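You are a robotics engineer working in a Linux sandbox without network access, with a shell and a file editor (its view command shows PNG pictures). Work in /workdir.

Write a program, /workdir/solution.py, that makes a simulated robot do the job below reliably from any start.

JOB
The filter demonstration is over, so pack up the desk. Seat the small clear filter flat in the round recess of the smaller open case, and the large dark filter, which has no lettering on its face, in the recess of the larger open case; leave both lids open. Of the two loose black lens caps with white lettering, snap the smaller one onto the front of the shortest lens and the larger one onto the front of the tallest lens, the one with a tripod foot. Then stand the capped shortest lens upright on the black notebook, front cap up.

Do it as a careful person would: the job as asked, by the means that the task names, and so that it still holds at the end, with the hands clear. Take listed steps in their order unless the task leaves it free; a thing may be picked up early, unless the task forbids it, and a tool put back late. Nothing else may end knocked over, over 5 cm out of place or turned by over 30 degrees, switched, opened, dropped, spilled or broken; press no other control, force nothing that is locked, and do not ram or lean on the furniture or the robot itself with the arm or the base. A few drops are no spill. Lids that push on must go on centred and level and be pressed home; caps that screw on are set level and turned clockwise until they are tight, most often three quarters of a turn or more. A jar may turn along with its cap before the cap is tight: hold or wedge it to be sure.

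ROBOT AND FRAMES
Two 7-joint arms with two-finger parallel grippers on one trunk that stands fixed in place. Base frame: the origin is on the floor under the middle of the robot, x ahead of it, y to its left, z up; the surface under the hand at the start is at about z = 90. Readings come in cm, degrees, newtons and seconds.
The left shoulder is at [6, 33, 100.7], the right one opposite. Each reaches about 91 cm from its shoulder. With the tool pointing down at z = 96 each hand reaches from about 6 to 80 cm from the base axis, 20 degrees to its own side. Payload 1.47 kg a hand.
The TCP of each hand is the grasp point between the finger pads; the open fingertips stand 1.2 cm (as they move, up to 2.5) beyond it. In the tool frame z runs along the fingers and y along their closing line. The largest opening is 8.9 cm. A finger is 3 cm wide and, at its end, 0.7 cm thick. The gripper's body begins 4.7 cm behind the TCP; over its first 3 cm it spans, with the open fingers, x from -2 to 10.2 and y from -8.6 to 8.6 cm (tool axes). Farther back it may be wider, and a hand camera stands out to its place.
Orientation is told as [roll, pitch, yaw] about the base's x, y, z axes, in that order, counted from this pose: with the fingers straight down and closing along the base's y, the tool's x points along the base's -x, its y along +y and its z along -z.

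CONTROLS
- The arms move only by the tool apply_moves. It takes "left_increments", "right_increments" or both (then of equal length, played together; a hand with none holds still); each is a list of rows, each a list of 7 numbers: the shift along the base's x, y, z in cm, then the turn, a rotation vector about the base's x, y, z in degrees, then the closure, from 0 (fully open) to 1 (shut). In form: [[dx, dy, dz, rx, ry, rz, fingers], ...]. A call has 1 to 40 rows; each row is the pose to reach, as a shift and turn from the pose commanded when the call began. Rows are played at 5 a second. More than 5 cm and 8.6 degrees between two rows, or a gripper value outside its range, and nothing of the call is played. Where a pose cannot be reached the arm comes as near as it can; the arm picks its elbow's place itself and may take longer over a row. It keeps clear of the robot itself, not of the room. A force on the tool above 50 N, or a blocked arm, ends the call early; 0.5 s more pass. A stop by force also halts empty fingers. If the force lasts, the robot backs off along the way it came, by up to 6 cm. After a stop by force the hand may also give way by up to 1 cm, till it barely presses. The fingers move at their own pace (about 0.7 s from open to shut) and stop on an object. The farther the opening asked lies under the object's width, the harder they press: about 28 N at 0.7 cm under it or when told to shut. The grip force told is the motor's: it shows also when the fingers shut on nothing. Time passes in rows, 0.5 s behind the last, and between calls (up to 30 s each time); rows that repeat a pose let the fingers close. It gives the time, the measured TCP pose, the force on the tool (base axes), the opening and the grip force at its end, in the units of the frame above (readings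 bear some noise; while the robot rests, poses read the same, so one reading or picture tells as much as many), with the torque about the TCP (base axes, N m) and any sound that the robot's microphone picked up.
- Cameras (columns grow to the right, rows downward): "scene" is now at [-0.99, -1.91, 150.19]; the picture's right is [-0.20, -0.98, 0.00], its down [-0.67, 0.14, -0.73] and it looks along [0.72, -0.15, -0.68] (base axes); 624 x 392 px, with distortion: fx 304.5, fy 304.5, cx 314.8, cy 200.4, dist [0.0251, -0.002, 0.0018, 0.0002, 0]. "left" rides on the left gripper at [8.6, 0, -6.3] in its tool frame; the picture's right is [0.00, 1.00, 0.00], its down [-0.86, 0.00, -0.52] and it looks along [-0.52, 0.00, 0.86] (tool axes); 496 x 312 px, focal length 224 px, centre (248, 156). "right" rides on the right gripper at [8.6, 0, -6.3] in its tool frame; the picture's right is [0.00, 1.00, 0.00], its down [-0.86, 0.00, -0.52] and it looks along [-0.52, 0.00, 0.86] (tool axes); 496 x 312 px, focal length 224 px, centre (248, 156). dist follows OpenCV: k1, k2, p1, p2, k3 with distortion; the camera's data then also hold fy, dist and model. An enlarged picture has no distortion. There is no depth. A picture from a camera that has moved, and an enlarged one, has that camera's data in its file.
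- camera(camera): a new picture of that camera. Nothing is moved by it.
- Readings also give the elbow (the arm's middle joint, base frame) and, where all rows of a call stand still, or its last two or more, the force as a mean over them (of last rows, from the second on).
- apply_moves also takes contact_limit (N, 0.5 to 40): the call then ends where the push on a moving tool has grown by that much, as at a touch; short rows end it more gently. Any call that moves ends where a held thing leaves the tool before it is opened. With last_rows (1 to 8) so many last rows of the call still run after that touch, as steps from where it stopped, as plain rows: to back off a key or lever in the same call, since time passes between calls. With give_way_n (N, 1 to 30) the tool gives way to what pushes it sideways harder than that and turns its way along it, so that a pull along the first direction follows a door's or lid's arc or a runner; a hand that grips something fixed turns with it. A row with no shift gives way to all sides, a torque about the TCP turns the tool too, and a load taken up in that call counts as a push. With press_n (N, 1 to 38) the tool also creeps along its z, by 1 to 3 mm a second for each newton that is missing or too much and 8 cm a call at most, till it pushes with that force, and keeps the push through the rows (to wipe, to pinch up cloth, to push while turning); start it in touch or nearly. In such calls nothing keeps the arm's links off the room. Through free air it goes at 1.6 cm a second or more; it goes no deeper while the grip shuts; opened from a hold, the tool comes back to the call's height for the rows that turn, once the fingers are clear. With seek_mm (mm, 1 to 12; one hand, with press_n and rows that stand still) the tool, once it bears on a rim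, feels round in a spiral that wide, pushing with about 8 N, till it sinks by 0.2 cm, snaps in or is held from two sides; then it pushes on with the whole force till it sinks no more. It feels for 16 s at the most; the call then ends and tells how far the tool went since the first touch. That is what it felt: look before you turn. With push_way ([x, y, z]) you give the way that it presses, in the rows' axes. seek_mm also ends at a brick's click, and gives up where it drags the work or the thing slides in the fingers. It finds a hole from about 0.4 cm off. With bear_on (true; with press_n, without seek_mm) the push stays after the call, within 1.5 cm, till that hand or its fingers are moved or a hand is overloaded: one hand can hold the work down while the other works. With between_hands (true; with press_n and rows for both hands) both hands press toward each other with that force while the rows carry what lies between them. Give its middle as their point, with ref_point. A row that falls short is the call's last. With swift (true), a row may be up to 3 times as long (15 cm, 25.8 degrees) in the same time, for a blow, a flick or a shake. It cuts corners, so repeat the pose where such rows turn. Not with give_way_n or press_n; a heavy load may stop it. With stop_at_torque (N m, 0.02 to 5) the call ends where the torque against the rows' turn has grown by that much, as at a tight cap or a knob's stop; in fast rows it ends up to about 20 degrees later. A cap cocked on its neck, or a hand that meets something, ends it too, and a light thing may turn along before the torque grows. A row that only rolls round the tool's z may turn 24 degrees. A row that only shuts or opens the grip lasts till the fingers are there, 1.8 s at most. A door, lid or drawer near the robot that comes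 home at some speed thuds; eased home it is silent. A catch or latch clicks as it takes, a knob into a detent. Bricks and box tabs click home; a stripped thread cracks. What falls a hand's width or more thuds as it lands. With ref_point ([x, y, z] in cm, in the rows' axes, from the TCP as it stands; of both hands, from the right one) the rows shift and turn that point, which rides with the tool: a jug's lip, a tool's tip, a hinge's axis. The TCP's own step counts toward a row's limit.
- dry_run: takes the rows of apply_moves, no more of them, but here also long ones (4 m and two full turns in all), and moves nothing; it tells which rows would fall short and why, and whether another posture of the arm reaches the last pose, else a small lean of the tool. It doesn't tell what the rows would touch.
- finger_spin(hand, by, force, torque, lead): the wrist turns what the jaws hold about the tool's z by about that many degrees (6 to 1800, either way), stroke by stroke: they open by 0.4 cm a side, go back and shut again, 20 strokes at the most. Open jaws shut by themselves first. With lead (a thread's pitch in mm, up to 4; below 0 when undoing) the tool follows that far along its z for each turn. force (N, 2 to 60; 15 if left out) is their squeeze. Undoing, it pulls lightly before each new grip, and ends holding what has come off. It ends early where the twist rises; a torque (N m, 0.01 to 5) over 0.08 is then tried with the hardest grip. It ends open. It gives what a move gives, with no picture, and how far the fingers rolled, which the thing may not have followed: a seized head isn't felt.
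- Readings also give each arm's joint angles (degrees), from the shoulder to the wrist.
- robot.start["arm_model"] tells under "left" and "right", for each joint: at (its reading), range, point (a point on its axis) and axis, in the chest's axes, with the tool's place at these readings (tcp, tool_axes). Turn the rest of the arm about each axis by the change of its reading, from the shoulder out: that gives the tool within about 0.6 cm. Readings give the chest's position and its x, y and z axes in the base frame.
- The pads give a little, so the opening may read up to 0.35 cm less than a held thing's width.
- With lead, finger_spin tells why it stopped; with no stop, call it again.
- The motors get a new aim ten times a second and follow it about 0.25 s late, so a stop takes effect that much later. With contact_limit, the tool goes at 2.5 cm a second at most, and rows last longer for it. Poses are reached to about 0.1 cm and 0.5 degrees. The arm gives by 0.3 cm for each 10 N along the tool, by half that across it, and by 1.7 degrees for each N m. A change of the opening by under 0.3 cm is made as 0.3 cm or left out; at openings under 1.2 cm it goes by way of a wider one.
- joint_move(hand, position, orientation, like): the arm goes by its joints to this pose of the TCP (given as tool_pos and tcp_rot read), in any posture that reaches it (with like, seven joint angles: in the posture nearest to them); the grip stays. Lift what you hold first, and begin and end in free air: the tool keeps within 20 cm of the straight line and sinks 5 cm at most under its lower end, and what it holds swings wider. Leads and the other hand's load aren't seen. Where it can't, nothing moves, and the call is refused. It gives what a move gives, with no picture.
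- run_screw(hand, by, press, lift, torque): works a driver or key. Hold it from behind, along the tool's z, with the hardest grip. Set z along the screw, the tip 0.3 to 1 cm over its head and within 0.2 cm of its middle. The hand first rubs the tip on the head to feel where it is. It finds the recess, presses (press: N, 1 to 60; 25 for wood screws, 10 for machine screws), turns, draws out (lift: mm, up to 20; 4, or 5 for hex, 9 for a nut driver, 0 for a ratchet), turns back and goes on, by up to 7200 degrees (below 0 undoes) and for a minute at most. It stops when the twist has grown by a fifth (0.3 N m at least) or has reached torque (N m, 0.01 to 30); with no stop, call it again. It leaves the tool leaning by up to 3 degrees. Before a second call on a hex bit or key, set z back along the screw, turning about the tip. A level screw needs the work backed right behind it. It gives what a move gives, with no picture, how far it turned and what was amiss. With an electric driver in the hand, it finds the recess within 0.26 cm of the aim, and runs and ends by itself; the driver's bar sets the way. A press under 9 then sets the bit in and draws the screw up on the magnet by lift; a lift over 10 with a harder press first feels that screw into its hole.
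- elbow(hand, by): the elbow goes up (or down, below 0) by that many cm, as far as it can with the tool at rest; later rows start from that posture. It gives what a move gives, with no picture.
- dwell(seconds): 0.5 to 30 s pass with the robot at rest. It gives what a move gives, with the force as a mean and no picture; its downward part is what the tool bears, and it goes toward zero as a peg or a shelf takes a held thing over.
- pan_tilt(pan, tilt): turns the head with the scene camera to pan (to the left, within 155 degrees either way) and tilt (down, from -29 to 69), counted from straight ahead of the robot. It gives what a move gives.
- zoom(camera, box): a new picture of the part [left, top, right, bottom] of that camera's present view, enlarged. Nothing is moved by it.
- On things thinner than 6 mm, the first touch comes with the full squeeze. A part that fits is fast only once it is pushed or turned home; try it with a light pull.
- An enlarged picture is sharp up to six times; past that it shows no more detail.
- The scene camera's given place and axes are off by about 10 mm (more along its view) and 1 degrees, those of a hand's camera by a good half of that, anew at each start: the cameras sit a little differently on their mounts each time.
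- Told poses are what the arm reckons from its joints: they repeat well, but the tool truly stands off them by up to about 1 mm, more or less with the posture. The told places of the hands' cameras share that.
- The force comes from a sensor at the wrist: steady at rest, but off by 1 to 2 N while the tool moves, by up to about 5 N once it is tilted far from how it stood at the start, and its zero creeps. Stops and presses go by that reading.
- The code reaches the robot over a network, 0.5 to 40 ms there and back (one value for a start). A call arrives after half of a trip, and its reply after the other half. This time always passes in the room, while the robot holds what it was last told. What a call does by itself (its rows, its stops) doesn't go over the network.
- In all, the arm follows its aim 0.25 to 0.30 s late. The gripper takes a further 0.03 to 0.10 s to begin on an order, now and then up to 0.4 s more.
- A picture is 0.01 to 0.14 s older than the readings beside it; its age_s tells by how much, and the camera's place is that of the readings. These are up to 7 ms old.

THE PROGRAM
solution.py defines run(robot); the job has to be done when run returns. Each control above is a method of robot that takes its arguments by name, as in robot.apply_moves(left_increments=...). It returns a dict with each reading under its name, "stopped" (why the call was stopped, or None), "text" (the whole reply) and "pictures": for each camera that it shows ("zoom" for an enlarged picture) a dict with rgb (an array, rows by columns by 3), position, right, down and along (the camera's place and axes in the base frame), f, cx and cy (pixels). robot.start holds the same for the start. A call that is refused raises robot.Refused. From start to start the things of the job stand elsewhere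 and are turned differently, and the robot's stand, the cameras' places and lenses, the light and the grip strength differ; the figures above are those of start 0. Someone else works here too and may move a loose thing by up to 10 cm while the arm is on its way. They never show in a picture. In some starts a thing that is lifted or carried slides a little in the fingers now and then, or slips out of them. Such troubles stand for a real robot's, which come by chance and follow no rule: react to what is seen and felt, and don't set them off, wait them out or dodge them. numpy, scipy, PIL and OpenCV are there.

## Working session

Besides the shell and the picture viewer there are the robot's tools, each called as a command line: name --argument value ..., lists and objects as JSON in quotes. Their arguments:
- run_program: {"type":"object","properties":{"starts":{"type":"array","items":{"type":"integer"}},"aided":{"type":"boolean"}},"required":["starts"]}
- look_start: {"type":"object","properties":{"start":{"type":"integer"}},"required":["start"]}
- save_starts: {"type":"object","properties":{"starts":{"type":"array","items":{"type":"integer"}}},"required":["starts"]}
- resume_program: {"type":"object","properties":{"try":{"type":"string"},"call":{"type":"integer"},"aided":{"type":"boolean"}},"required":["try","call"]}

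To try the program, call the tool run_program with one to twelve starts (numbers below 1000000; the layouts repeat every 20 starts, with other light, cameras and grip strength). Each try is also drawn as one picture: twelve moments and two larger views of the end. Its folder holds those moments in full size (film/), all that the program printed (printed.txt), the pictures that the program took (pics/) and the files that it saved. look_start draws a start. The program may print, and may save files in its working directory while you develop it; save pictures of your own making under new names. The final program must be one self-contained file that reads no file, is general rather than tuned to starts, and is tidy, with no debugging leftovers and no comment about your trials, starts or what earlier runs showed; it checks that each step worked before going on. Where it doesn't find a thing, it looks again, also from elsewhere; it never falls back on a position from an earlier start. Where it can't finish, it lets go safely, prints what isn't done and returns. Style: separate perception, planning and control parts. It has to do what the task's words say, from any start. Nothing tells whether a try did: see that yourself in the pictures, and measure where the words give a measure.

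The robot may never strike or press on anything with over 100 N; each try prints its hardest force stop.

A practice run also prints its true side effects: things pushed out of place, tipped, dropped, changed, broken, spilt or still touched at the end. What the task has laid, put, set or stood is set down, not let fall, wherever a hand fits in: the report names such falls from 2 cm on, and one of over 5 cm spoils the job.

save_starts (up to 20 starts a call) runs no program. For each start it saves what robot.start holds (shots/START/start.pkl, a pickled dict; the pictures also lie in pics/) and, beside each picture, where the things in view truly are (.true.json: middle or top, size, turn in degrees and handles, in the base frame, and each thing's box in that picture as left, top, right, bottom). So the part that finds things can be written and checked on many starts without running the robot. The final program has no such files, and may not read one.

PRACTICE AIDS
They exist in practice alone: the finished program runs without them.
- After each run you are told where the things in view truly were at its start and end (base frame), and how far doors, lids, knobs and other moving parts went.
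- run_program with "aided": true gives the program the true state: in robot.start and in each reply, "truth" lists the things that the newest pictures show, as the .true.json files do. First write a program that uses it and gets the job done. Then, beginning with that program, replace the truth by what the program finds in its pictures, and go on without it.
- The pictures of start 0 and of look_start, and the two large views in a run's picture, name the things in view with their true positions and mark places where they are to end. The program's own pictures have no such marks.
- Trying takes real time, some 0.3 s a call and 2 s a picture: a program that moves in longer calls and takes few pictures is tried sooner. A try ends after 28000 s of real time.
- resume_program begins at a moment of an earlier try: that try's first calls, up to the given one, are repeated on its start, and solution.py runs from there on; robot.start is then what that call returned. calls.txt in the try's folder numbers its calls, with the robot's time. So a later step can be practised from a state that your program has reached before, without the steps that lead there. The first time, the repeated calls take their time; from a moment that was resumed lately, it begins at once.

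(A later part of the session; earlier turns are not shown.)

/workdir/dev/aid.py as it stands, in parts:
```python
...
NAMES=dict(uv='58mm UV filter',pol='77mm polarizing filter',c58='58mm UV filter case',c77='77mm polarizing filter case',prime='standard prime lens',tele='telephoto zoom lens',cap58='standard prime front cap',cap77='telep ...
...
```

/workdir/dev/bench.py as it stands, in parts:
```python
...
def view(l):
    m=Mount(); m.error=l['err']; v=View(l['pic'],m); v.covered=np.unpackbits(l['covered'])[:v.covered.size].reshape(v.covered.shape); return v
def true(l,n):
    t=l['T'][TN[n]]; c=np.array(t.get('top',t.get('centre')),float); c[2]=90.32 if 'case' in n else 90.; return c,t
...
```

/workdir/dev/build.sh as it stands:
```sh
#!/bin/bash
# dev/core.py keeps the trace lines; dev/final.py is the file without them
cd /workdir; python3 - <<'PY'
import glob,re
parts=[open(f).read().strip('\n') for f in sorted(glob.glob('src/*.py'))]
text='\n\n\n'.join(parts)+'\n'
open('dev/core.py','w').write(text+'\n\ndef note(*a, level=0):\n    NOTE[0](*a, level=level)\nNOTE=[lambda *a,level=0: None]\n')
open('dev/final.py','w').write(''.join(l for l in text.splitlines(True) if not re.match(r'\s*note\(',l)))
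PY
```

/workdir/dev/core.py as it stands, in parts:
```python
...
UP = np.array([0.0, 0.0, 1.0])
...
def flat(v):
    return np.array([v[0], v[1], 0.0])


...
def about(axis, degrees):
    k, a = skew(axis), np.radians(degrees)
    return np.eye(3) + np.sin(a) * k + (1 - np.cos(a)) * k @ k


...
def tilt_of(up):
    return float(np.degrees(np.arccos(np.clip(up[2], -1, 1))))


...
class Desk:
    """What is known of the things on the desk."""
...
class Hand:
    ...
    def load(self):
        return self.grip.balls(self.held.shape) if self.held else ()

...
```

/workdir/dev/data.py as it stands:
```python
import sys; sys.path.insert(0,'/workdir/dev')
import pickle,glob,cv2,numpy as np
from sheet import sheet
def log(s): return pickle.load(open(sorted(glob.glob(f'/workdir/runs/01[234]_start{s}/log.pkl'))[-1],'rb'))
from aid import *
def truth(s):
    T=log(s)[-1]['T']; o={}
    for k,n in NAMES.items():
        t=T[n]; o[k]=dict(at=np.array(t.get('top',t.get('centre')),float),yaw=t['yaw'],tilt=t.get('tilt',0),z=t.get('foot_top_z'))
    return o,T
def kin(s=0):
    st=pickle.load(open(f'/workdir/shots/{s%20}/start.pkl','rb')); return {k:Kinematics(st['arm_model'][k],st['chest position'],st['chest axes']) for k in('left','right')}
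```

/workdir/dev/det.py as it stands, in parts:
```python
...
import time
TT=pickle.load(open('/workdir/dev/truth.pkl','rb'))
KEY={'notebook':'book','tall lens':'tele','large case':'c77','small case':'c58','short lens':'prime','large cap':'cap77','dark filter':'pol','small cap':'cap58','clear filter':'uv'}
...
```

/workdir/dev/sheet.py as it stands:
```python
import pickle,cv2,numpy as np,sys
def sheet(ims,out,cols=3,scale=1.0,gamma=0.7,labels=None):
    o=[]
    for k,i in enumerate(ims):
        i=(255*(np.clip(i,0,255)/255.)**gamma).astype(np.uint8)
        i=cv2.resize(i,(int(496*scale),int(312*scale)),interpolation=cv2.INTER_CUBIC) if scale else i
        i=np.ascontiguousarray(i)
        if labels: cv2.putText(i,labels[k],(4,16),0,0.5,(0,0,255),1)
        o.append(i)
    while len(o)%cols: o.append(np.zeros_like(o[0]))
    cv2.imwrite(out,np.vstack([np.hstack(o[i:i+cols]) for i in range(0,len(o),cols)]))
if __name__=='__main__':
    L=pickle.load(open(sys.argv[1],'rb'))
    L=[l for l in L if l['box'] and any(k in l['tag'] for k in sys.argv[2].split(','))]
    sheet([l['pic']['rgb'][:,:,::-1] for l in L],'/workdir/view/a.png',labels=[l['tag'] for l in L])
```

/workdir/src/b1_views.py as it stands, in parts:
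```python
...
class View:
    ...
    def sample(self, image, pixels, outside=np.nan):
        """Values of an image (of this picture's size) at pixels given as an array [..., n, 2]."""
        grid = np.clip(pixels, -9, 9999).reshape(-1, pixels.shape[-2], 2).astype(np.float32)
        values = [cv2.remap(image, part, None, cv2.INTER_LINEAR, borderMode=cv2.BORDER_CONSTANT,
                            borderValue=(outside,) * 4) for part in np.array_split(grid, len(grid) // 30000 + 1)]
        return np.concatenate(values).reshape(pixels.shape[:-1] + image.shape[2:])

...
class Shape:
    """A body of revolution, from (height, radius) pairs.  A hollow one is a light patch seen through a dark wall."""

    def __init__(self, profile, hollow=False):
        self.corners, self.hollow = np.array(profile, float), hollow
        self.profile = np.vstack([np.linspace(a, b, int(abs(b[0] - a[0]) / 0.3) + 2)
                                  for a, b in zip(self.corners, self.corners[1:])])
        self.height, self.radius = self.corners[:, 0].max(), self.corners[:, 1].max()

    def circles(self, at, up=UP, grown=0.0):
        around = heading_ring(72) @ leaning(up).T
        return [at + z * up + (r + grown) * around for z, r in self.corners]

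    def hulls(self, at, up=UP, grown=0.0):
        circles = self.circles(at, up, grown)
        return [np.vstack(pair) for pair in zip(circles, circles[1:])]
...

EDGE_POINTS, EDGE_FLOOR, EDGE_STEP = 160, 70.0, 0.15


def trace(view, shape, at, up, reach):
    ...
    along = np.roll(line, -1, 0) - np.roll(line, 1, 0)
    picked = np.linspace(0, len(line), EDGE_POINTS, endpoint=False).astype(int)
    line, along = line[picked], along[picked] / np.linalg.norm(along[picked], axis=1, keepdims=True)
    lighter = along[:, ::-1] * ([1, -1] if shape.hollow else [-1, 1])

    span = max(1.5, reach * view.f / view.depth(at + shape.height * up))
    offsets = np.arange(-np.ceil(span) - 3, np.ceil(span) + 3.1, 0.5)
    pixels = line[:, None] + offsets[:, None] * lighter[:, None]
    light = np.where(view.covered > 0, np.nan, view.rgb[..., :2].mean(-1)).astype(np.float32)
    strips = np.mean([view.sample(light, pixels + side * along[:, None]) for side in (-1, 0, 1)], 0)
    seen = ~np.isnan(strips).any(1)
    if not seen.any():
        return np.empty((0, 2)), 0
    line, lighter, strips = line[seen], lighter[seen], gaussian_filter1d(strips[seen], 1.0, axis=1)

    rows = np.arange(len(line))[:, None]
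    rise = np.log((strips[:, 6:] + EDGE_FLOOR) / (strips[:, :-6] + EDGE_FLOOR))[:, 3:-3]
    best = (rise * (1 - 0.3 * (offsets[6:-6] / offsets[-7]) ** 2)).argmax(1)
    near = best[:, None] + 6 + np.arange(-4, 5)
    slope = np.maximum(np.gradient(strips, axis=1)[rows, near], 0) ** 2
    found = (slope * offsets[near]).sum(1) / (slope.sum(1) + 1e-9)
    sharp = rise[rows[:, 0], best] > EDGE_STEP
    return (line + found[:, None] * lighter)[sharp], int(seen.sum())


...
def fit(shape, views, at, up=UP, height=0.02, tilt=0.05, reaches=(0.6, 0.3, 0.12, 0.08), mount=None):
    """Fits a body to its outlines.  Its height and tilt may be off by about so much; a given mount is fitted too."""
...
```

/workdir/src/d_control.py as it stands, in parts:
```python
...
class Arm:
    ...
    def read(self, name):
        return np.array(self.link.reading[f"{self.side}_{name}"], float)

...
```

View /workdir/view/a.png

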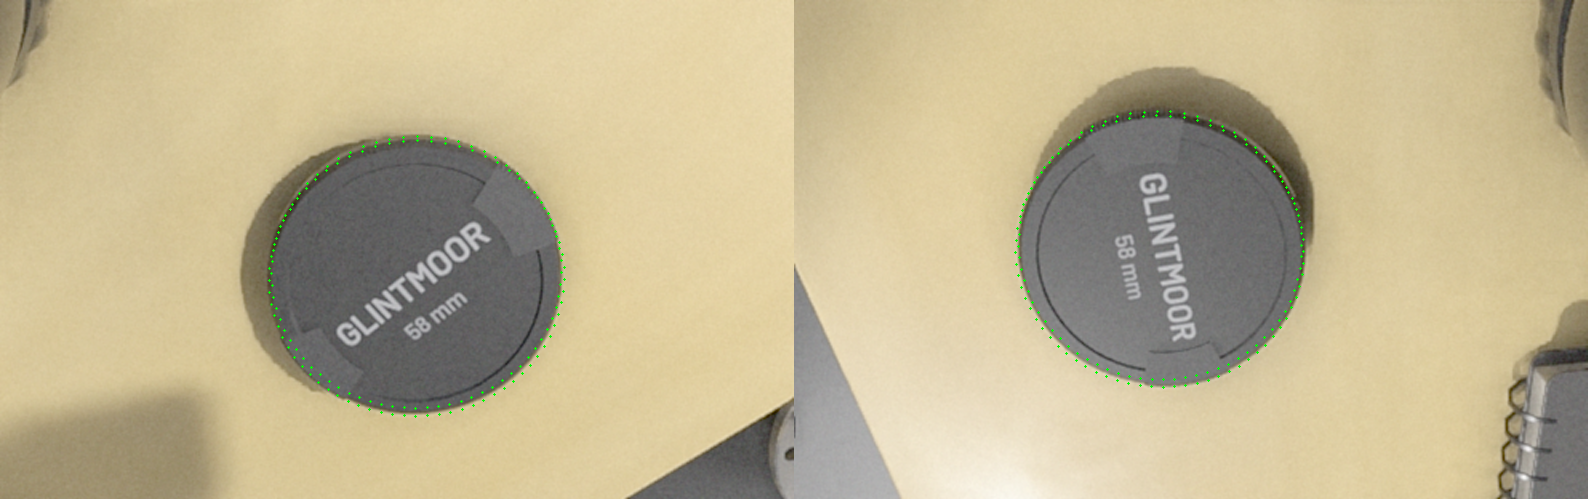

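```bash
cd /workdir; python3 - <<'E'
import re
p='src/b1_views.py'; s=open(p).read()
s=s.replace('''    """A body of revolution, from (height, radius) pairs.  A hollow one is a light patch seen through a dark wall."""

    def __init__(self, profile, hollow=False):
        self.corners, self.hollow = np.array(profile, float), hollow
''','''    """A body of revolution, from (height, radius) pairs.  A hollow one is a light patch seen through a dark wall.

    A low one is hugged by its shadow, from which only the wood's colour tells it."""

    def __init__(self, profile, hollow=False):
        self.corners, self.hollow = np.array(profile, float), hollow
''')
s=s.replace('''        self.height, self.radius = self.corners[:, 0].max(), self.corners[:, 1].max()
''','''        self.height, self.radius = self.corners[:, 0].max(), self.corners[:, 1].max()
        self.low = self.height < 1 and not hollow
''')
old=s[s.index("    light = np.where(view.covered > 0"):s.index("    sharp = rise[")]
new='''    colours = np.where(view.covered[..., None] > 0, np.nan, view.rgb).astype(np.float32)
    strips = np.mean([view.sample(colours, pixels + side * along[:, None]) for side in (-1, 0, 1)], 0)
    seen = ~np.isnan(strips).any((1, 2))
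    if not seen.any():
        return np.empty((0, 2)), 0
    line, lighter = line[seen], lighter[seen]
    red, green, blue = np.moveaxis(gaussian_filter1d(strips[seen], 1.0, axis=1), -1, 0)
    light, warmth = (red + green) / 2, np.maximum(red - blue, 0) * shape.low
    level = np.log(light + EDGE_FLOOR) + WARMTH * warmth / (red + blue + WARMTH_FLOOR)

    rows = np.arange(len(line))[:, None]
    rise = (level[:, 6:] - level[:, :-6])[:, 3:-3]
    best = (rise * (1 - 0.3 * (offsets[6:-6] / offsets[-7]) ** 2)).argmax(1)
    near = best[:, None] + 6 + np.arange(-4, 5)
    slope = np.maximum(np.gradient(light + 2 * warmth, axis=1)[rows, near], 0) ** 2
    found = (slope * offsets[near]).sum(1) / (slope.sum(1) + 1e-9)
'''
s=s.replace(old,new).replace("EDGE_POINTS, EDGE_FLOOR, EDGE_STEP = 160, 70.0, 0.15","EDGE_POINTS, EDGE_FLOOR, EDGE_STEP = 160, 70.0, 0.15\nWARMTH, WARMTH_FLOOR = 3.0, 10.0")
open(p,'w').write(s)
E
bash dev/build.sh; cat > /tmp/t2.py <<'E'
import sys; sys.path.insert(0,'/workdir/dev')
from bench import *
D=Desk(); L6=load('016'); L7=load('017')
print([(i+1,l.get('thing'),l['by'][-2]) for i,l in enumerate(L7) if 'by' in l][20:])
for W,WF in((0,10),(2,10),(3,10),(3,30),(5,10)):
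    core.WARMTH,core.WARMTH_FLOOR=W,WF; print(W,WF)
    for L,n,idx in((L6,'clear filter',(16,17)),(L6,'dark filter',(33,34)),(L6,'small cap',(43,44)),(L6,'large cap',(53,54)),(L7,'small cap',(13,14)),(L7,'small cap',(19,20))):
        V=[view(L[i-1]) for i in idx]; c,_=true(L[idx[0]-1],n); o=''
        for d in([.2,.1,0],[-.5,.5,0],[.5,-.5,0]):
            g=fit(D[n].shape,V[:1],c+d,UP,.5,4.,(1.4,.6,.3,.15)); f=fit(D[n].shape,V,g.at,g.up,.5,5.); o+=f' | {(f.at-c).round(2)} {tilt_of(f.up):.1f} {f.support:.2f}'
        l=fit(D[n].shape,V,flat(f.at)+90*UP); print('  ',n,o,'level',(l.at-c).round(2),round(l.support,2))
E
python3 /tmp/t2.py
```

```text
[(21, None, 'picture'), (22, None, 'picture'), (23, 'short lens', 'picture'), (24, None, 'picture'), (25, None, 'picture'), (26, 'small cap', 'picture'), (27, None, 'picture'), (28, None, 'picture'), (29, None, 'picture'), (30, None, 'picture'), (31, None, 'picture'), (32, None, 'picture'), (33, 'large case', 'picture'), (34, None, 'picture'), (35, None, 'picture'), (36, 'tall lens', 'picture'), (37, None, 'picture'), (38, None, 'picture'), (39, 'large cap', 'picture'), (40, 'large cap', 'picture'), (41, 'large cap', 'check_grip'), (42, 'tall lens', 'picture'), (43, 'large cap', 'check_grip'), (44, None, 'main'), (45, None, 'main'), (46, None, 'main'), (47, None, 'main')]
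0 10
   clear filter  | [0.04 0.   0.  ] 0.6 0.76 | [ 0.04  0.   -0.  ] 0.7 0.77 | [ 0.04  0.   -0.  ] 0.7 0.77 level [0.04 0.   0.  ] 0.76
   dark filter  | [ 0.07 -0.07  0.08] 1.5 0.68 | [ 0.07 -0.07  0.08] 1.5 0.68 | [ 0.07 -0.07  0.08] 1.5 0.68 level [ 0.08 -0.07  0.03] 0.61
   small cap  | [ 0.06 -0.11  0.02] 0.2 0.75 | [ 0.06 -0.11  0.02] 0.2 0.75 | [ 0.06 -0.11  0.02] 0.2 0.74 level [ 0.05 -0.12  0.01] 0.77
   large cap  | [ 0.01 -0.03  0.02] 1.1 0.91 | [ 0.01 -0.03  0.02] 1.1 0.91 | [ 0.01 -0.03  0.02] 1.1 0.90 level [ 0.01 -0.02 -0.01] 0.82
   small cap  | [ 0.58 -0.09  1.15] 9.2 0.21 | [ 0.58 -0.09  1.15] 9.2 0.21 | [ 0.58 -0.09  1.15] 9.2 0.21 level [ 0.05  0.02 -0.02] 0.88
   small cap  | [0.65 0.01 1.39] 11.3 0.18 | [0.65 0.01 1.39] 11.3 0.18 | [0.65 0.01 1.39] 11.3 0.18 level [ 0.06  0.04 -0.01] 0.79
2 10
   clear filter  | [0.02 0.02 0.03] 2.2 0.71 | [0.02 0.02 0.03] 2.2 0.71 | [0.02 0.02 0.03] 2.2 0.71 level [0.03 0.   0.01] 0.71
   dark filter  | [ 0.08 -0.07  0.08] 1.5 0.70 | [ 0.08 -0.07  0.08] 1.5 0.70 | [ 0.08 -0.07  0.08] 1.5 0.70 level [ 0.08 -0.07  0.03] 0.63
   small cap  | [ 0.06 -0.11  0.02] 0.4 0.74 | [ 0.06 -0.11  0.02] 0.4 0.74 | [ 0.06 -0.11  0.02] 0.3 0.74 level [ 0.05 -0.12  0.01] 0.76
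   large cap  | [-0.   -0.04  0.01] 1.0 0.96 | [-0.   -0.04  0.01] 1.0 0.96 | [-0.   -0.04  0.01] 1.0 0.97 level [ 0.01 -0.02 -0.01] 0.88
   small cap  | [ 0.03  0.02 -0.  ] 3.4 1.00 | [ 0.03  0.02 -0.  ] 3.4 1.00 | [ 0.03  0.02 -0.  ] 3.4 1.00 level [ 0.04  0.02 -0.02] 0.94
   small cap  | [0.05 0.05 0.08] 4.5 0.93 | [0.05 0.05 0.08] 4.5 0.94 | [0.05 0.05 0.08] 4.5 0.94 level [ 0.06  0.04 -0.01] 0.84
3 10
   clear filter  | [0.01 0.03 0.03] 2.2 0.72 | [0.01 0.02 0.03] 2.2 0.71 | [0.01 0.03 0.03] 2.2 0.72 level [0.03 0.   0.01] 0.71
   dark filter  | [ 0.08 -0.07  0.08] 1.5 0.70 | [ 0.08 -0.07  0.08] 1.5 0.70 | [ 0.08 -0.07  0.08] 1.5 0.70 level [ 0.08 -0.07  0.03] 0.64
   small cap  | [ 0.04 -0.11  0.03] 1.1 0.85 | [ 0.04 -0.11  0.03] 1.0 0.83 | [ 0.04 -0.11  0.03] 1.1 0.85 level [ 0.05 -0.12  0.01] 0.78
   large cap  | [-0.01 -0.04  0.  ] 1.0 0.97 | [-0.01 -0.04  0.  ] 1.0 0.98 | [-0.01 -0.04  0.  ] 1.0 0.98 level [ 0.01 -0.02 -0.01] 0.85
   small cap  | [ 0.03  0.01 -0.  ] 3.7 0.99 | [ 0.03  0.01 -0.  ] 3.7 0.99 | [ 0.03  0.01 -0.  ] 3.7 0.99 level [ 0.04  0.01 -0.02] 0.94
   small cap  | [0.05 0.04 0.08] 4.6 0.95 | [0.05 0.04 0.08] 4.6 0.95 | [0.05 0.04 0.08] 4.6 0.95 level [ 0.05  0.03 -0.01] 0.81
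3 30
   clear filter  | [0.01 0.02 0.03] 2.2 0.72 | [0.01 0.02 0.03] 2.2 0.72 | [0.01 0.02 0.03] 2.2 0.72 level [0.03 0.   0.01] 0.71
   dark filter  | [ 0.08 -0.07  0.08] 1.4 0.70 | [ 0.08 -0.07  0.08] 1.4 0.70 | [ 0.08 -0.07  0.08] 1.4 0.70 level [ 0.08 -0.07  0.03] 0.66
   small cap  | [ 0.06 -0.11  0.02] 0.3 0.75 | [ 0.06 -0.11  0.02] 0.3 0.75 | [ 0.06 -0.11  0.02] 0.3 0.75 level [ 0.05 -0.12  0.01] 0.77
   large cap  | [ 0.   -0.04  0.01] 1.0 0.96 | [ 0.   -0.04  0.01] 1.0 0.96 | [ 0.   -0.04  0.01] 1.0 0.96 level [ 0.01 -0.02 -0.01] 0.89
   small cap  | [ 0.03  0.02 -0.  ] 3.4 1.00 | [ 0.03  0.02 -0.  ] 3.4 1.00 | [ 0.03  0.02 -0.  ] 3.4 1.00 level [ 0.04  0.02 -0.02] 0.93
   small cap  | [0.05 0.05 0.08] 4.4 0.94 | [0.05 0.05 0.08] 4.4 0.93 | [0.05 0.05 0.08] 4.4 0.93 level [ 0.06  0.04 -0.01] 0.83
5 10
   clear filter  | [0.02 0.03 0.03] 2.3 0.71 | [0.02 0.03 0.03] 2.3 0.71 | [0.02 0.03 0.03] 2.3 0.71 level [0.03 0.   0.01] 0.7
   dark filter  | [ 0.08 -0.07  0.08] 1.4 0.71 | [ 0.08 -0.07  0.08] 1.4 0.71 | [ 0.08 -0.07  0.08] 1.4 0.71 level [ 0.08 -0.07  0.03] 0.68
   small cap  | [ 0.03 -0.12  0.04] 2.0 0.93 | [ 0.03 -0.12  0.04] 2.0 0.92 | [ 0.03 -0.12  0.05] 2.0 0.93 level [ 0.05 -0.12  0.  ] 0.81
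   large cap  | [-0.01 -0.05 -0.  ] 1.1 0.96 | [-0.01 -0.05 -0.  ] 1.1 0.96 | [-0.01 -0.05 -0.  ] 1.1 0.96 level [ 0.   -0.03 -0.02] 0.86
   small cap  | [ 0.03  0.01 -0.  ] 3.9 0.98 | [ 0.03  0.01 -0.  ] 3.8 0.99 | [ 0.03  0.01 -0.  ] 3.9 0.98 level [ 0.03  0.01 -0.02] 0.98
   small cap  | [0.04 0.04 0.08] 4.7 0.92 | [0.04 0.04 0.08] 4.7 0.92 | [0.04 0.04 0.08] 4.7 0.92 level [ 0.05  0.03 -0.01] 0.74
```

```bash
cd /workdir; sed -i 's/^WARMTH, WARMTH_FLOOR = 3.0, 10.0/WARMTH, WARMTH_FLOOR = 3.0, 15.0/' src/b1_views.py; bash dev/build.sh; cat > dev/plan_all.py <<'E'
import sys; sys.path.insert(0,'/workdir/dev')
from data import *
TT=pickle.load(open('/workdir/dev/truth.pkl','rb'))
def draw(s,k=4.6):
    o,T=TT[s]; W,H=int(104*k),int(64*k); im=np.full((H,W,3),235,np.uint8)
    oy=60 if s==29 else 48
    P=lambda p:(int((oy-p[1])*k),int((80-p[0])*k))
    def poly(c,yaw,x0,x1,b,col): cv2.polylines(im,[np.array([P(c+about(UP,yaw)@[x,y,0]) for x,y in((x0,-b),(x1,-b),(x1,b),(x0,b))])],True,col,1,cv2.LINE_AA)
    for n,r,col in(('uv',3,(200,120,0)),('pol',3.94,(0,0,0)),('cap58',3,(0,0,200)),('cap77',3.96,(0,0,200)),('prime',3.68,(0,120,0)),('tele',4.3,(0,120,0))):
        cv2.circle(im,P(o[n]['at']),int(r*k),col,2,cv2.LINE_AA)
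    poly(o['tele']['at'],o['tele']['yaw'],4,7.9,1.7,(0,120,0))
    for n,a,b,r in(('c58',3.9,3.55,3.09),('c77',4.85,4.5,4.04)):
        y=o[n]['yaw']; poly(o[n]['at'],y,-a,a,b,(120,0,120)); poly(o[n]['at'],y,a,3*a,b,(180,120,180)); cv2.circle(im,P(o[n]['at']),int(r*k),(120,0,120),1,cv2.LINE_AA)
    poly(o['book']['at'],o['book']['yaw'],-10.5,10.5,7.75,(60,60,60))
    K=kin(s)
    for kk in K.values(): cv2.circle(im,P(kk.shoulder),int(70*k),(150,150,150),1)
    cv2.putText(im,f"{s%20} "+' '.join(f"{n}:{T[NAMES[n]].get('tilt')}" for n in('pol','uv','c58','c77') if T[NAMES[n]].get('tilt')),(4,14),0,.5,(0,0,255),1); cv2.rectangle(im,(0,0),(W-1,H-1),(0,0,0))
    return im
ims=[draw(s) for s in range(20,40)]
cv2.imwrite('/workdir/view/a.png',np.vstack([np.hstack(ims[i:i+4]) for i in range(0,20,4)]))
print(TT[20][1][NAMES['c58']],TT[20][1][NAMES['book']],list(TT[20][1]))
E
python3 dev/plan_all.py
```

```text
{'name': '58mm UV filter case', 'top': [59.4, 1.5, 90.3], 'size': [7.1, 7.8, 0.7], 'yaw': 147.0, 'centre': [59.4, 1.5, 90.4], 'tilt': 0, 'foot_top_z': [90.0, 90.7]} {'name': 'notebook', 'centre': [47.0, -43.0, 90.6], 'size': [15.5, 21.0, 1.3], 'yaw': -90.0, 'tilt': 0, 'foot_top_z': [90.0, 91.3]} ['58mm UV filter', '58mm UV filter case', '77mm polarizing filter', '77mm polarizing filter case', 'standard prime lens', 'telephoto zoom lens', 'standard prime rear cap', 'notebook', 'telephoto lens focus ring', 'telephoto lens zoom ring', 'tripod collar', 'telephoto zoom front cap', 'telephoto zoom rear cap', 'standard lens focus ring', '77mm polarizer ring', 'standard prime front cap', '58mm UV filter case lid', 'wide zoom front cap', 'wide lens focus ring', '58mm neutral density filter case lid', '58mm neutral density filter', '58mm neutral density filter case', '77mm polarizing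 filter case lid']
```

View /workdir/view/a.png

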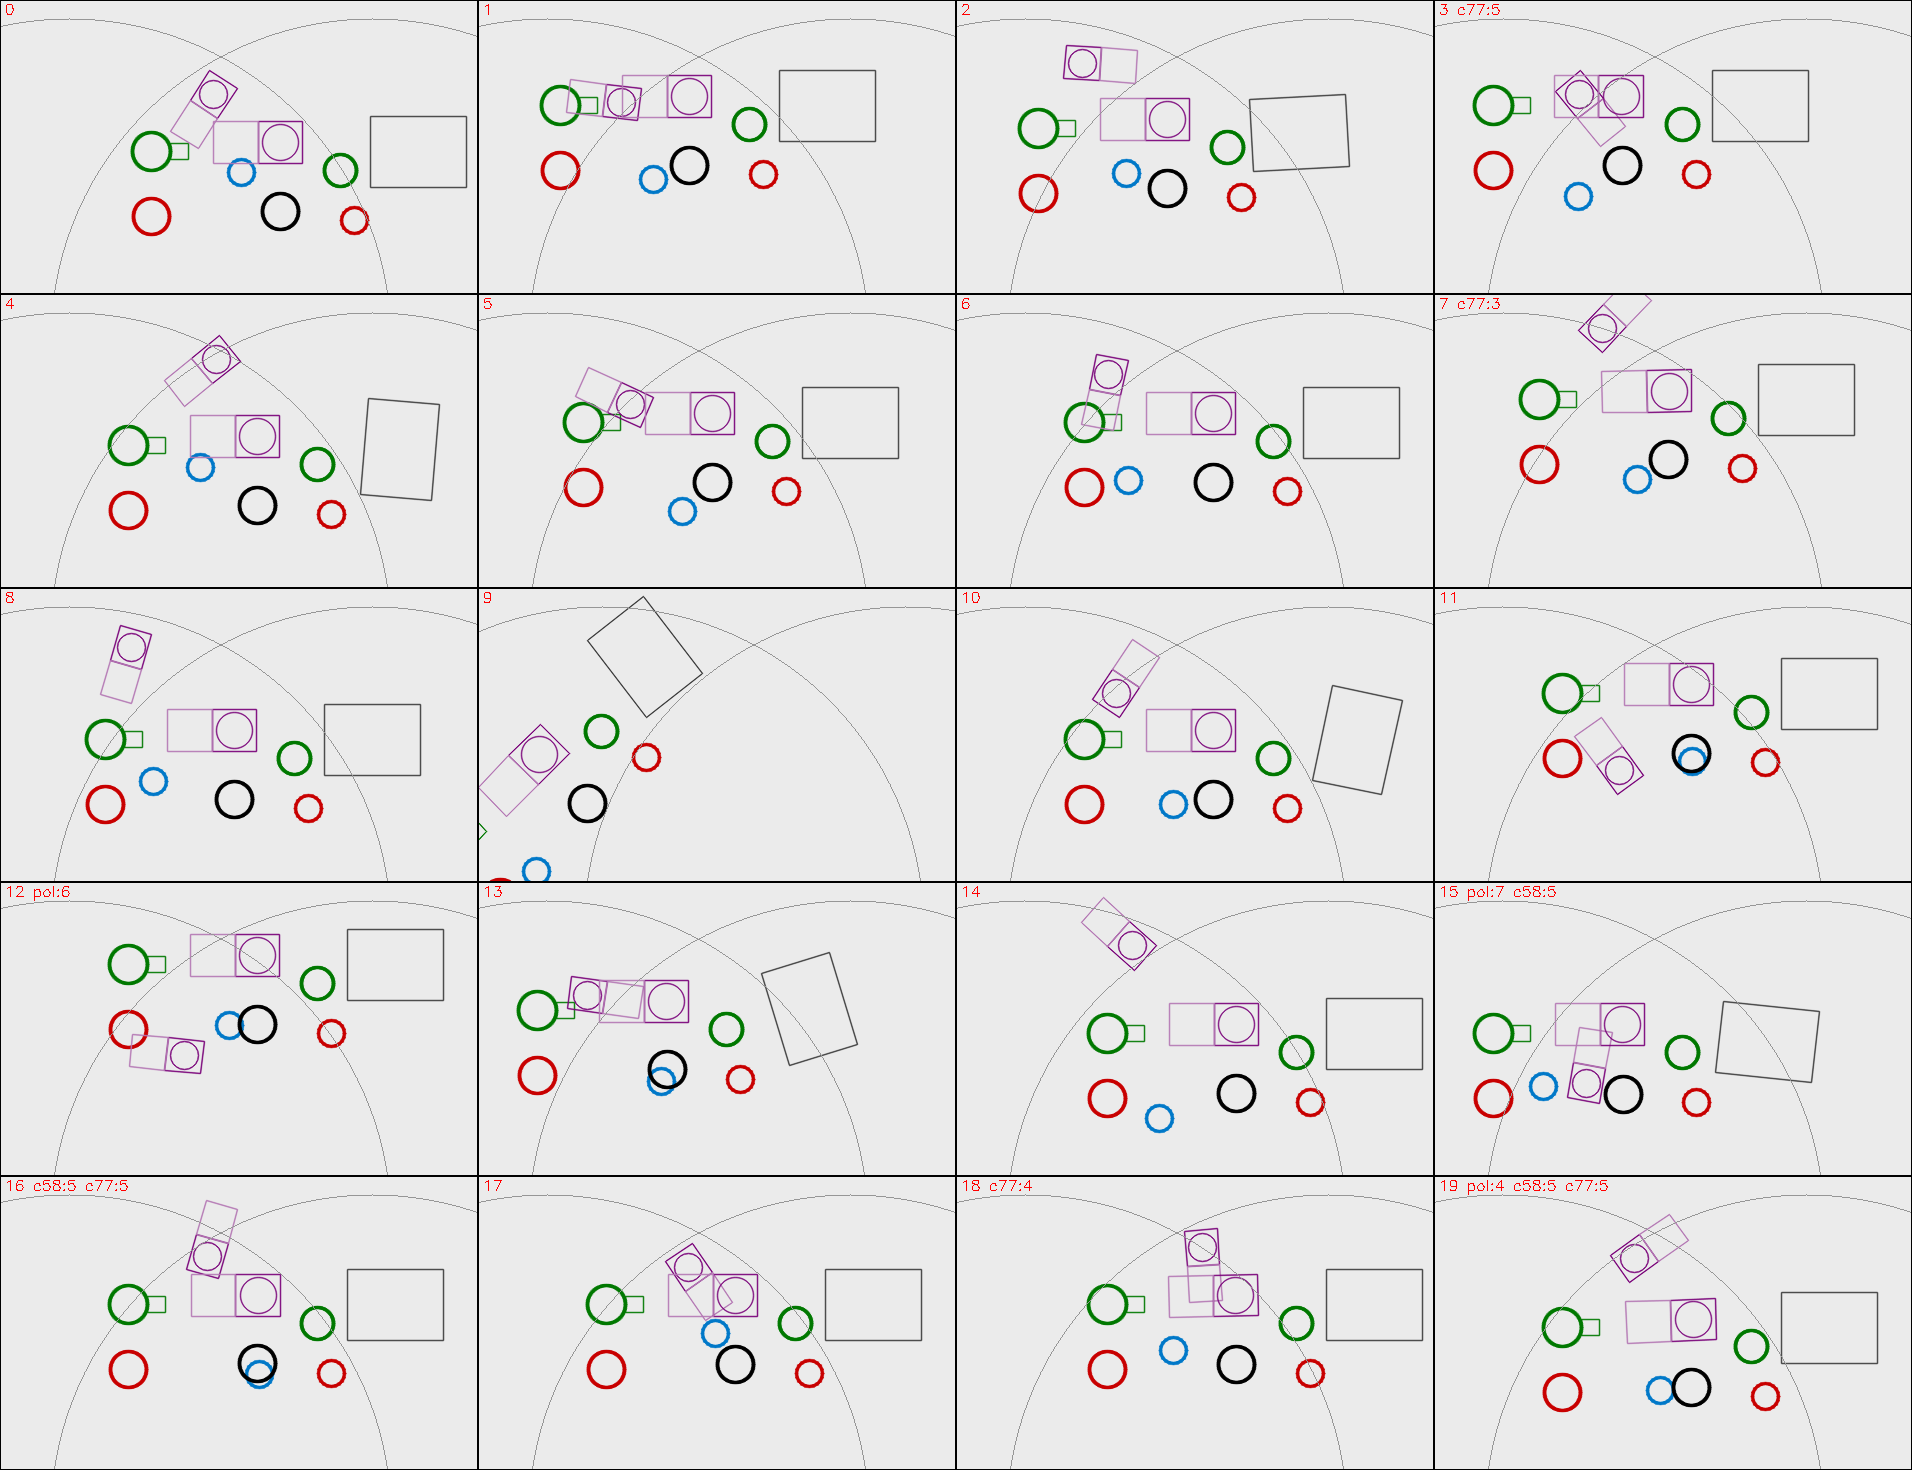

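```bash
cd /workdir; sed -i "s/y=o\[n\]\['yaw'\]; poly/y=o[n]['yaw']-90; poly/" dev/plan_all.py; python3 dev/plan_all.py >/dev/null
```

```text
(no output)
```

View /workdir/view/a.png

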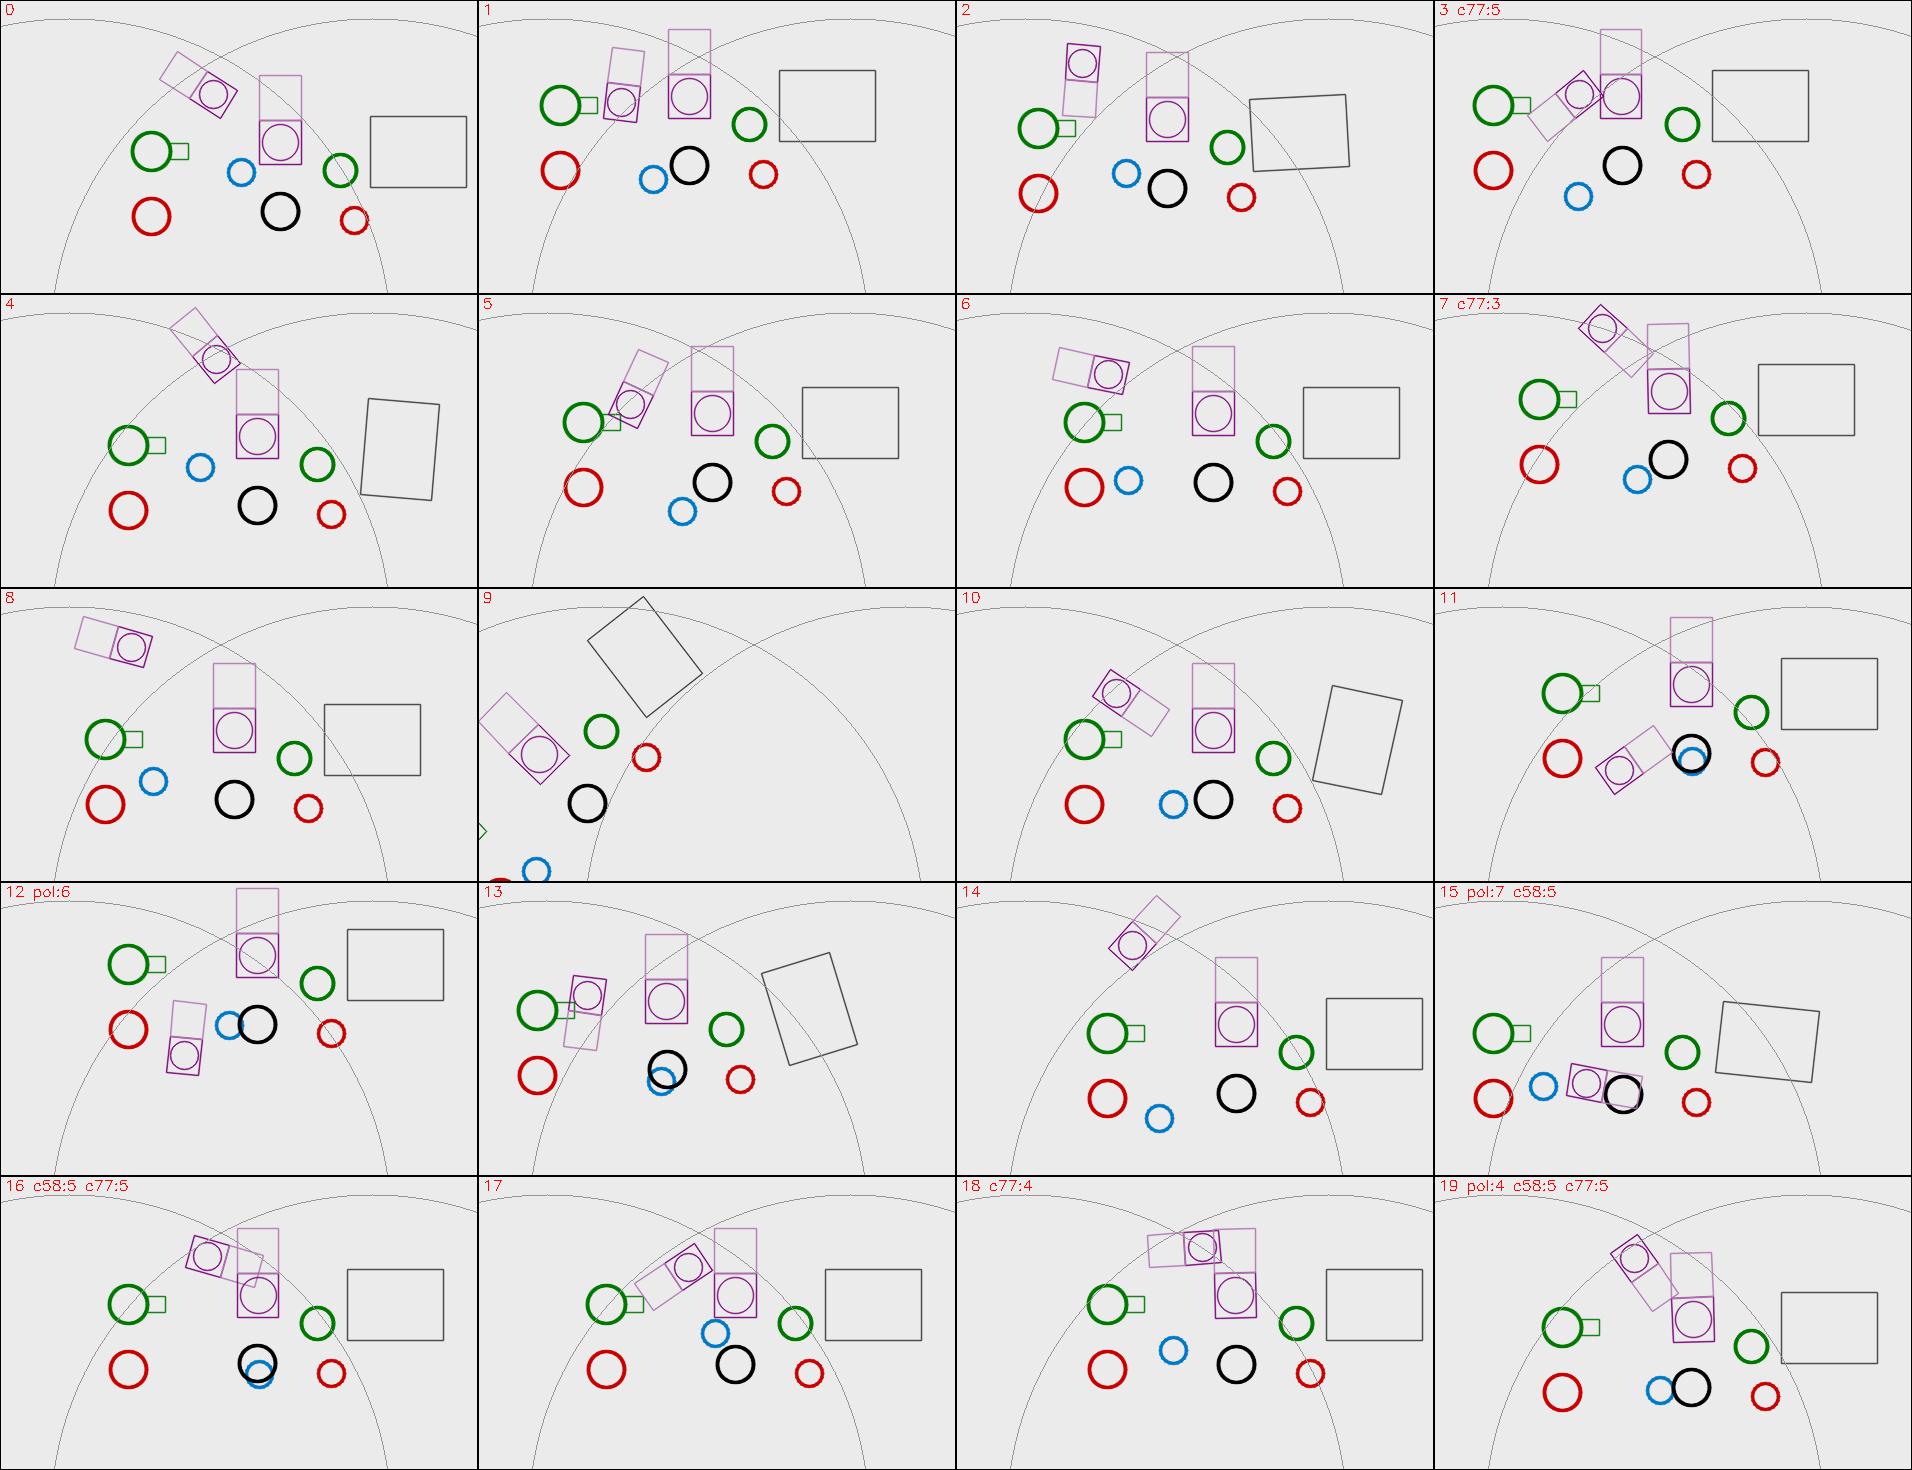

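```bash
cd /workdir; tail -32 runs/017_start24/printed.txt | cut -c1-200; tail -22 runs/017_start24/calls.txt | cut -c1-260; grep -h "tall lens" runs/016*/trace.txt runs/017*/trace.txt | cut -c1-150 | head -20
```

```text
7s #1 seen clear filter 1.00 [42.95  5.04 90.  ] 0 MOVED
29s #2 desk height 89.98
49s #8 mount [-0.096 -0.05   0.217 -0.007  0.006  0.002] large case [true [49.  -8.  90.3] t0 z90.0] (0.04,0.06,90.30 t0.1 s0.96 v1.00)
66s #11 measured short lens [true [ 43.  -21.   93.6] t0 z90.8] (-0.39,0.19,89.63 t3.8 s0.29 v1.00) (0.03,0.03,89.97 t0.0 s0.58 v1.00)
82s #14 measured small cap [true [ 32.  -24.   90.4] t0 z90.0] (0.26,0.57,90.68 t25.8 s0.36 v1.00) (0.30,0.29,89.98 t0.0 s0.28 v1.00)
TROUBLE the small cap could not be measured
97s #17 measured short lens [true [ 43.  -21.   93.6] t0 z90.8] (-0.41,0.06,89.76 t4.8 s0.32 v1.00) (0.05,0.03,89.97 t0.0 s0.61 v1.00)
112s #20 measured small cap [true [ 32.  -24.   90.4] t0 z90.0] (0.30,0.64,90.87 t28.7 s0.36 v1.00) (0.37,0.54,89.98 t0.0 s0.28 v1.00)
TROUBLE the small cap could not be measured
128s #23 measured short lens [true [ 43.  -21.   93.6] t0 z90.8] (-0.33,-0.08,89.89 t4.7 s0.61 v1.00) (0.03,0.04,89.97 t0.0 s0.61 v1.00)
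143s #26 measured small cap [true [ 32.  -24.   90.4] t0 z90.0] (0.29,0.67,90.86 t29.3 s0.36 v1.00) (0.35,0.51,89.98 t0.0 s0.23 v1.00)
TROUBLE the small cap could not be measured
174s #33 mount [-0.159  0.676  0.468  0.002 -0.005 -0.002] large case [true [49.  -8.  90.3] t0 z90.0] (-0.03,0.03,90.30 t0.2 s1.00 v1.00)
190s #36 measured tall lens [true [ 47.   20.  101.5] t0 z90.8] (-0.73,0.28,89.98 t2.1 s0.76 v1.00) (-0.04,-0.00,89.98 t0.0 s0.79 v1.00)
206s #39 measured large cap [true [33.  20.  90.4] t0 z90.0] (-0.05,0.03,89.95 t1.5 s0.89 v1.00) (-0.03,0.03,89.96 t0.0 s0.89 v1.00)
206s #39 plan left (merit 4.29 yaw 134 lean 0)
213s #40 confirmed large cap [true [33.  20.  90.4] t0 z90.0] (-0.03,0.03,89.95 t0.0 s0.93 v1.00)
221s #40 desk touch 0.02
223s #40 gripped large cap 7.92 21.7 [0.02 0.01 0.02]
225s #41 held large cap [true [33.  20.  93.7] t0 z93.3] [0.05 0.03 0.01] 0.94 free [0.04 0.04 0.01] [-0.1  0.7] 0.95 0.73
225s #41    true-grip [0.06 0.01 0.05] tilt 0
228s #42 confirmed tall lens [true [ 47.   20.  101.5] t0 z90.8] (-0.09,0.00,89.98 t0.0 s0.79 v0.61)
228s #43 held large cap [true [ 45.4  21.2 116. ] t0 z115.6] [ 0.08  0.02 -0.  ] 0.50 free [ 0.01  0.11 -0.02] [-1.   1.5] 0.64 0.74
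228s #43    true-grip [ 0.04 -0.    0.  ] tilt 0
off 0.45 met 0.30 at [0.17 0.44 0.3 ] [47.1, 20.4, 112.6] 0 [47.0, 20.0, 101.5]
off 0.3 met 0.30 at [0.09 0.26 0.3 ] [47.1, 20.2, 112.6] 0 [47.0, 20.0, 101.5]
off 0.2 met 0.21 at [0.04 0.11 0.21]
    10: [-0.8 -0.6 10. ] [0.08 0.1  0.17] 
    15: [-0.9 -0.6 14.7] [0.11 0.13 0.15] 
    19: [-1.5 -0.7 18. ] [0.11 0.1  0.03] snap [47.1, 20.1, 112.4] 0 [47.1, 20.1, 101.5]
end [47.0, 20.0, 112.3] [112.0, 112.7] 0 [47.0, 20.0, 101.5]
cpu 7 pics 47
147 233.0 s zoom
148 233.8 s apply_moves
149 234.5 s apply_moves
150 235.3 s apply_moves
151 236.1 s apply_moves
152 236.8 s apply_moves
153 237.6 s apply_moves
154 238.3 s apply_moves
155 239.7 s apply_moves
156 239.7 s zoom
157 240.5 s apply_moves
158 241.2 s apply_moves
159 242.9 s apply_moves
160 244.8 s apply_moves
161 246.6 s apply_moves
162 248.3 s apply_moves
163 248.3 s zoom
164 249.9 s apply_moves
165 250.9 s apply_moves
166 252.2 s apply_moves
167 253.2 s apply_moves
168 253.2 s zoom
7s #1 seen tall lens 0.93 [47.06 15.09 90.  ] 267 MOVED
12s #2 seen tall lens 0.53 [47.3  15.18 90.  ] 264 
62s #9 seen tall lens 0.86 [47.96 15.22 90.04] 264 
67s #10 recognise tall lens [46.8  14.99 89.4 ] 0.66 1.00
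71s #11 recognise tall lens [46.88 14.97 90.07] 0.81 1.00
71s #11 measured tall lens [true [ 47.   15.  101.5] t0 z90.8] (-0.11,-0.06,90.04 t0.4 s0.81 v1.00) (0.02,-0.00,90.04 t0.0 s0.79 v1.00)
75s #12 seen tall lens 0.61 [47.02 14.93 90.04] 264 
91s #15 seen tall lens 0.89 [46.84 14.86 90.04] 264 
139s #22 seen tall lens 0.74 [47.07 15.1  90.04] 264 
183s #29 seen tall lens 0.72 [47.51 13.11 90.11] 264 
329s #49 seen tall lens 0.96 [47.05 14.99 90.11] 264 
334s #50 recognise tall lens [46.93 14.88 89.62] 0.63 1.00
338s #51 recognise tall lens [46.89 14.93 90.05] 0.82 1.00
338s #51 measured tall lens [true [ 47.   15.  101.5] t0 z90.8] (-0.06,-0.04,90.03 t0.2 s0.86 v1.00) (0.02,0.01,90.08 t0.0 s0.68 v1.00)
343s #52 seen tall lens 0.62 [46.89 15.   90.11] 264 
7s #1 seen tall lens 0.93 [47.81 20.72 90.  ] 276 MOVED
153s #27 seen tall lens 0.61 [47.01 19.61 89.98] 273 
181s #34 seen tall lens 0.99 [46.94 19.96 89.98] 270 
186s #35 recognise tall lens [46.63 21.59 89.96] 0.87 1.00
190s #36 recognise tall lens [46.24 20.18 90.  ] 0.79 1.00
```

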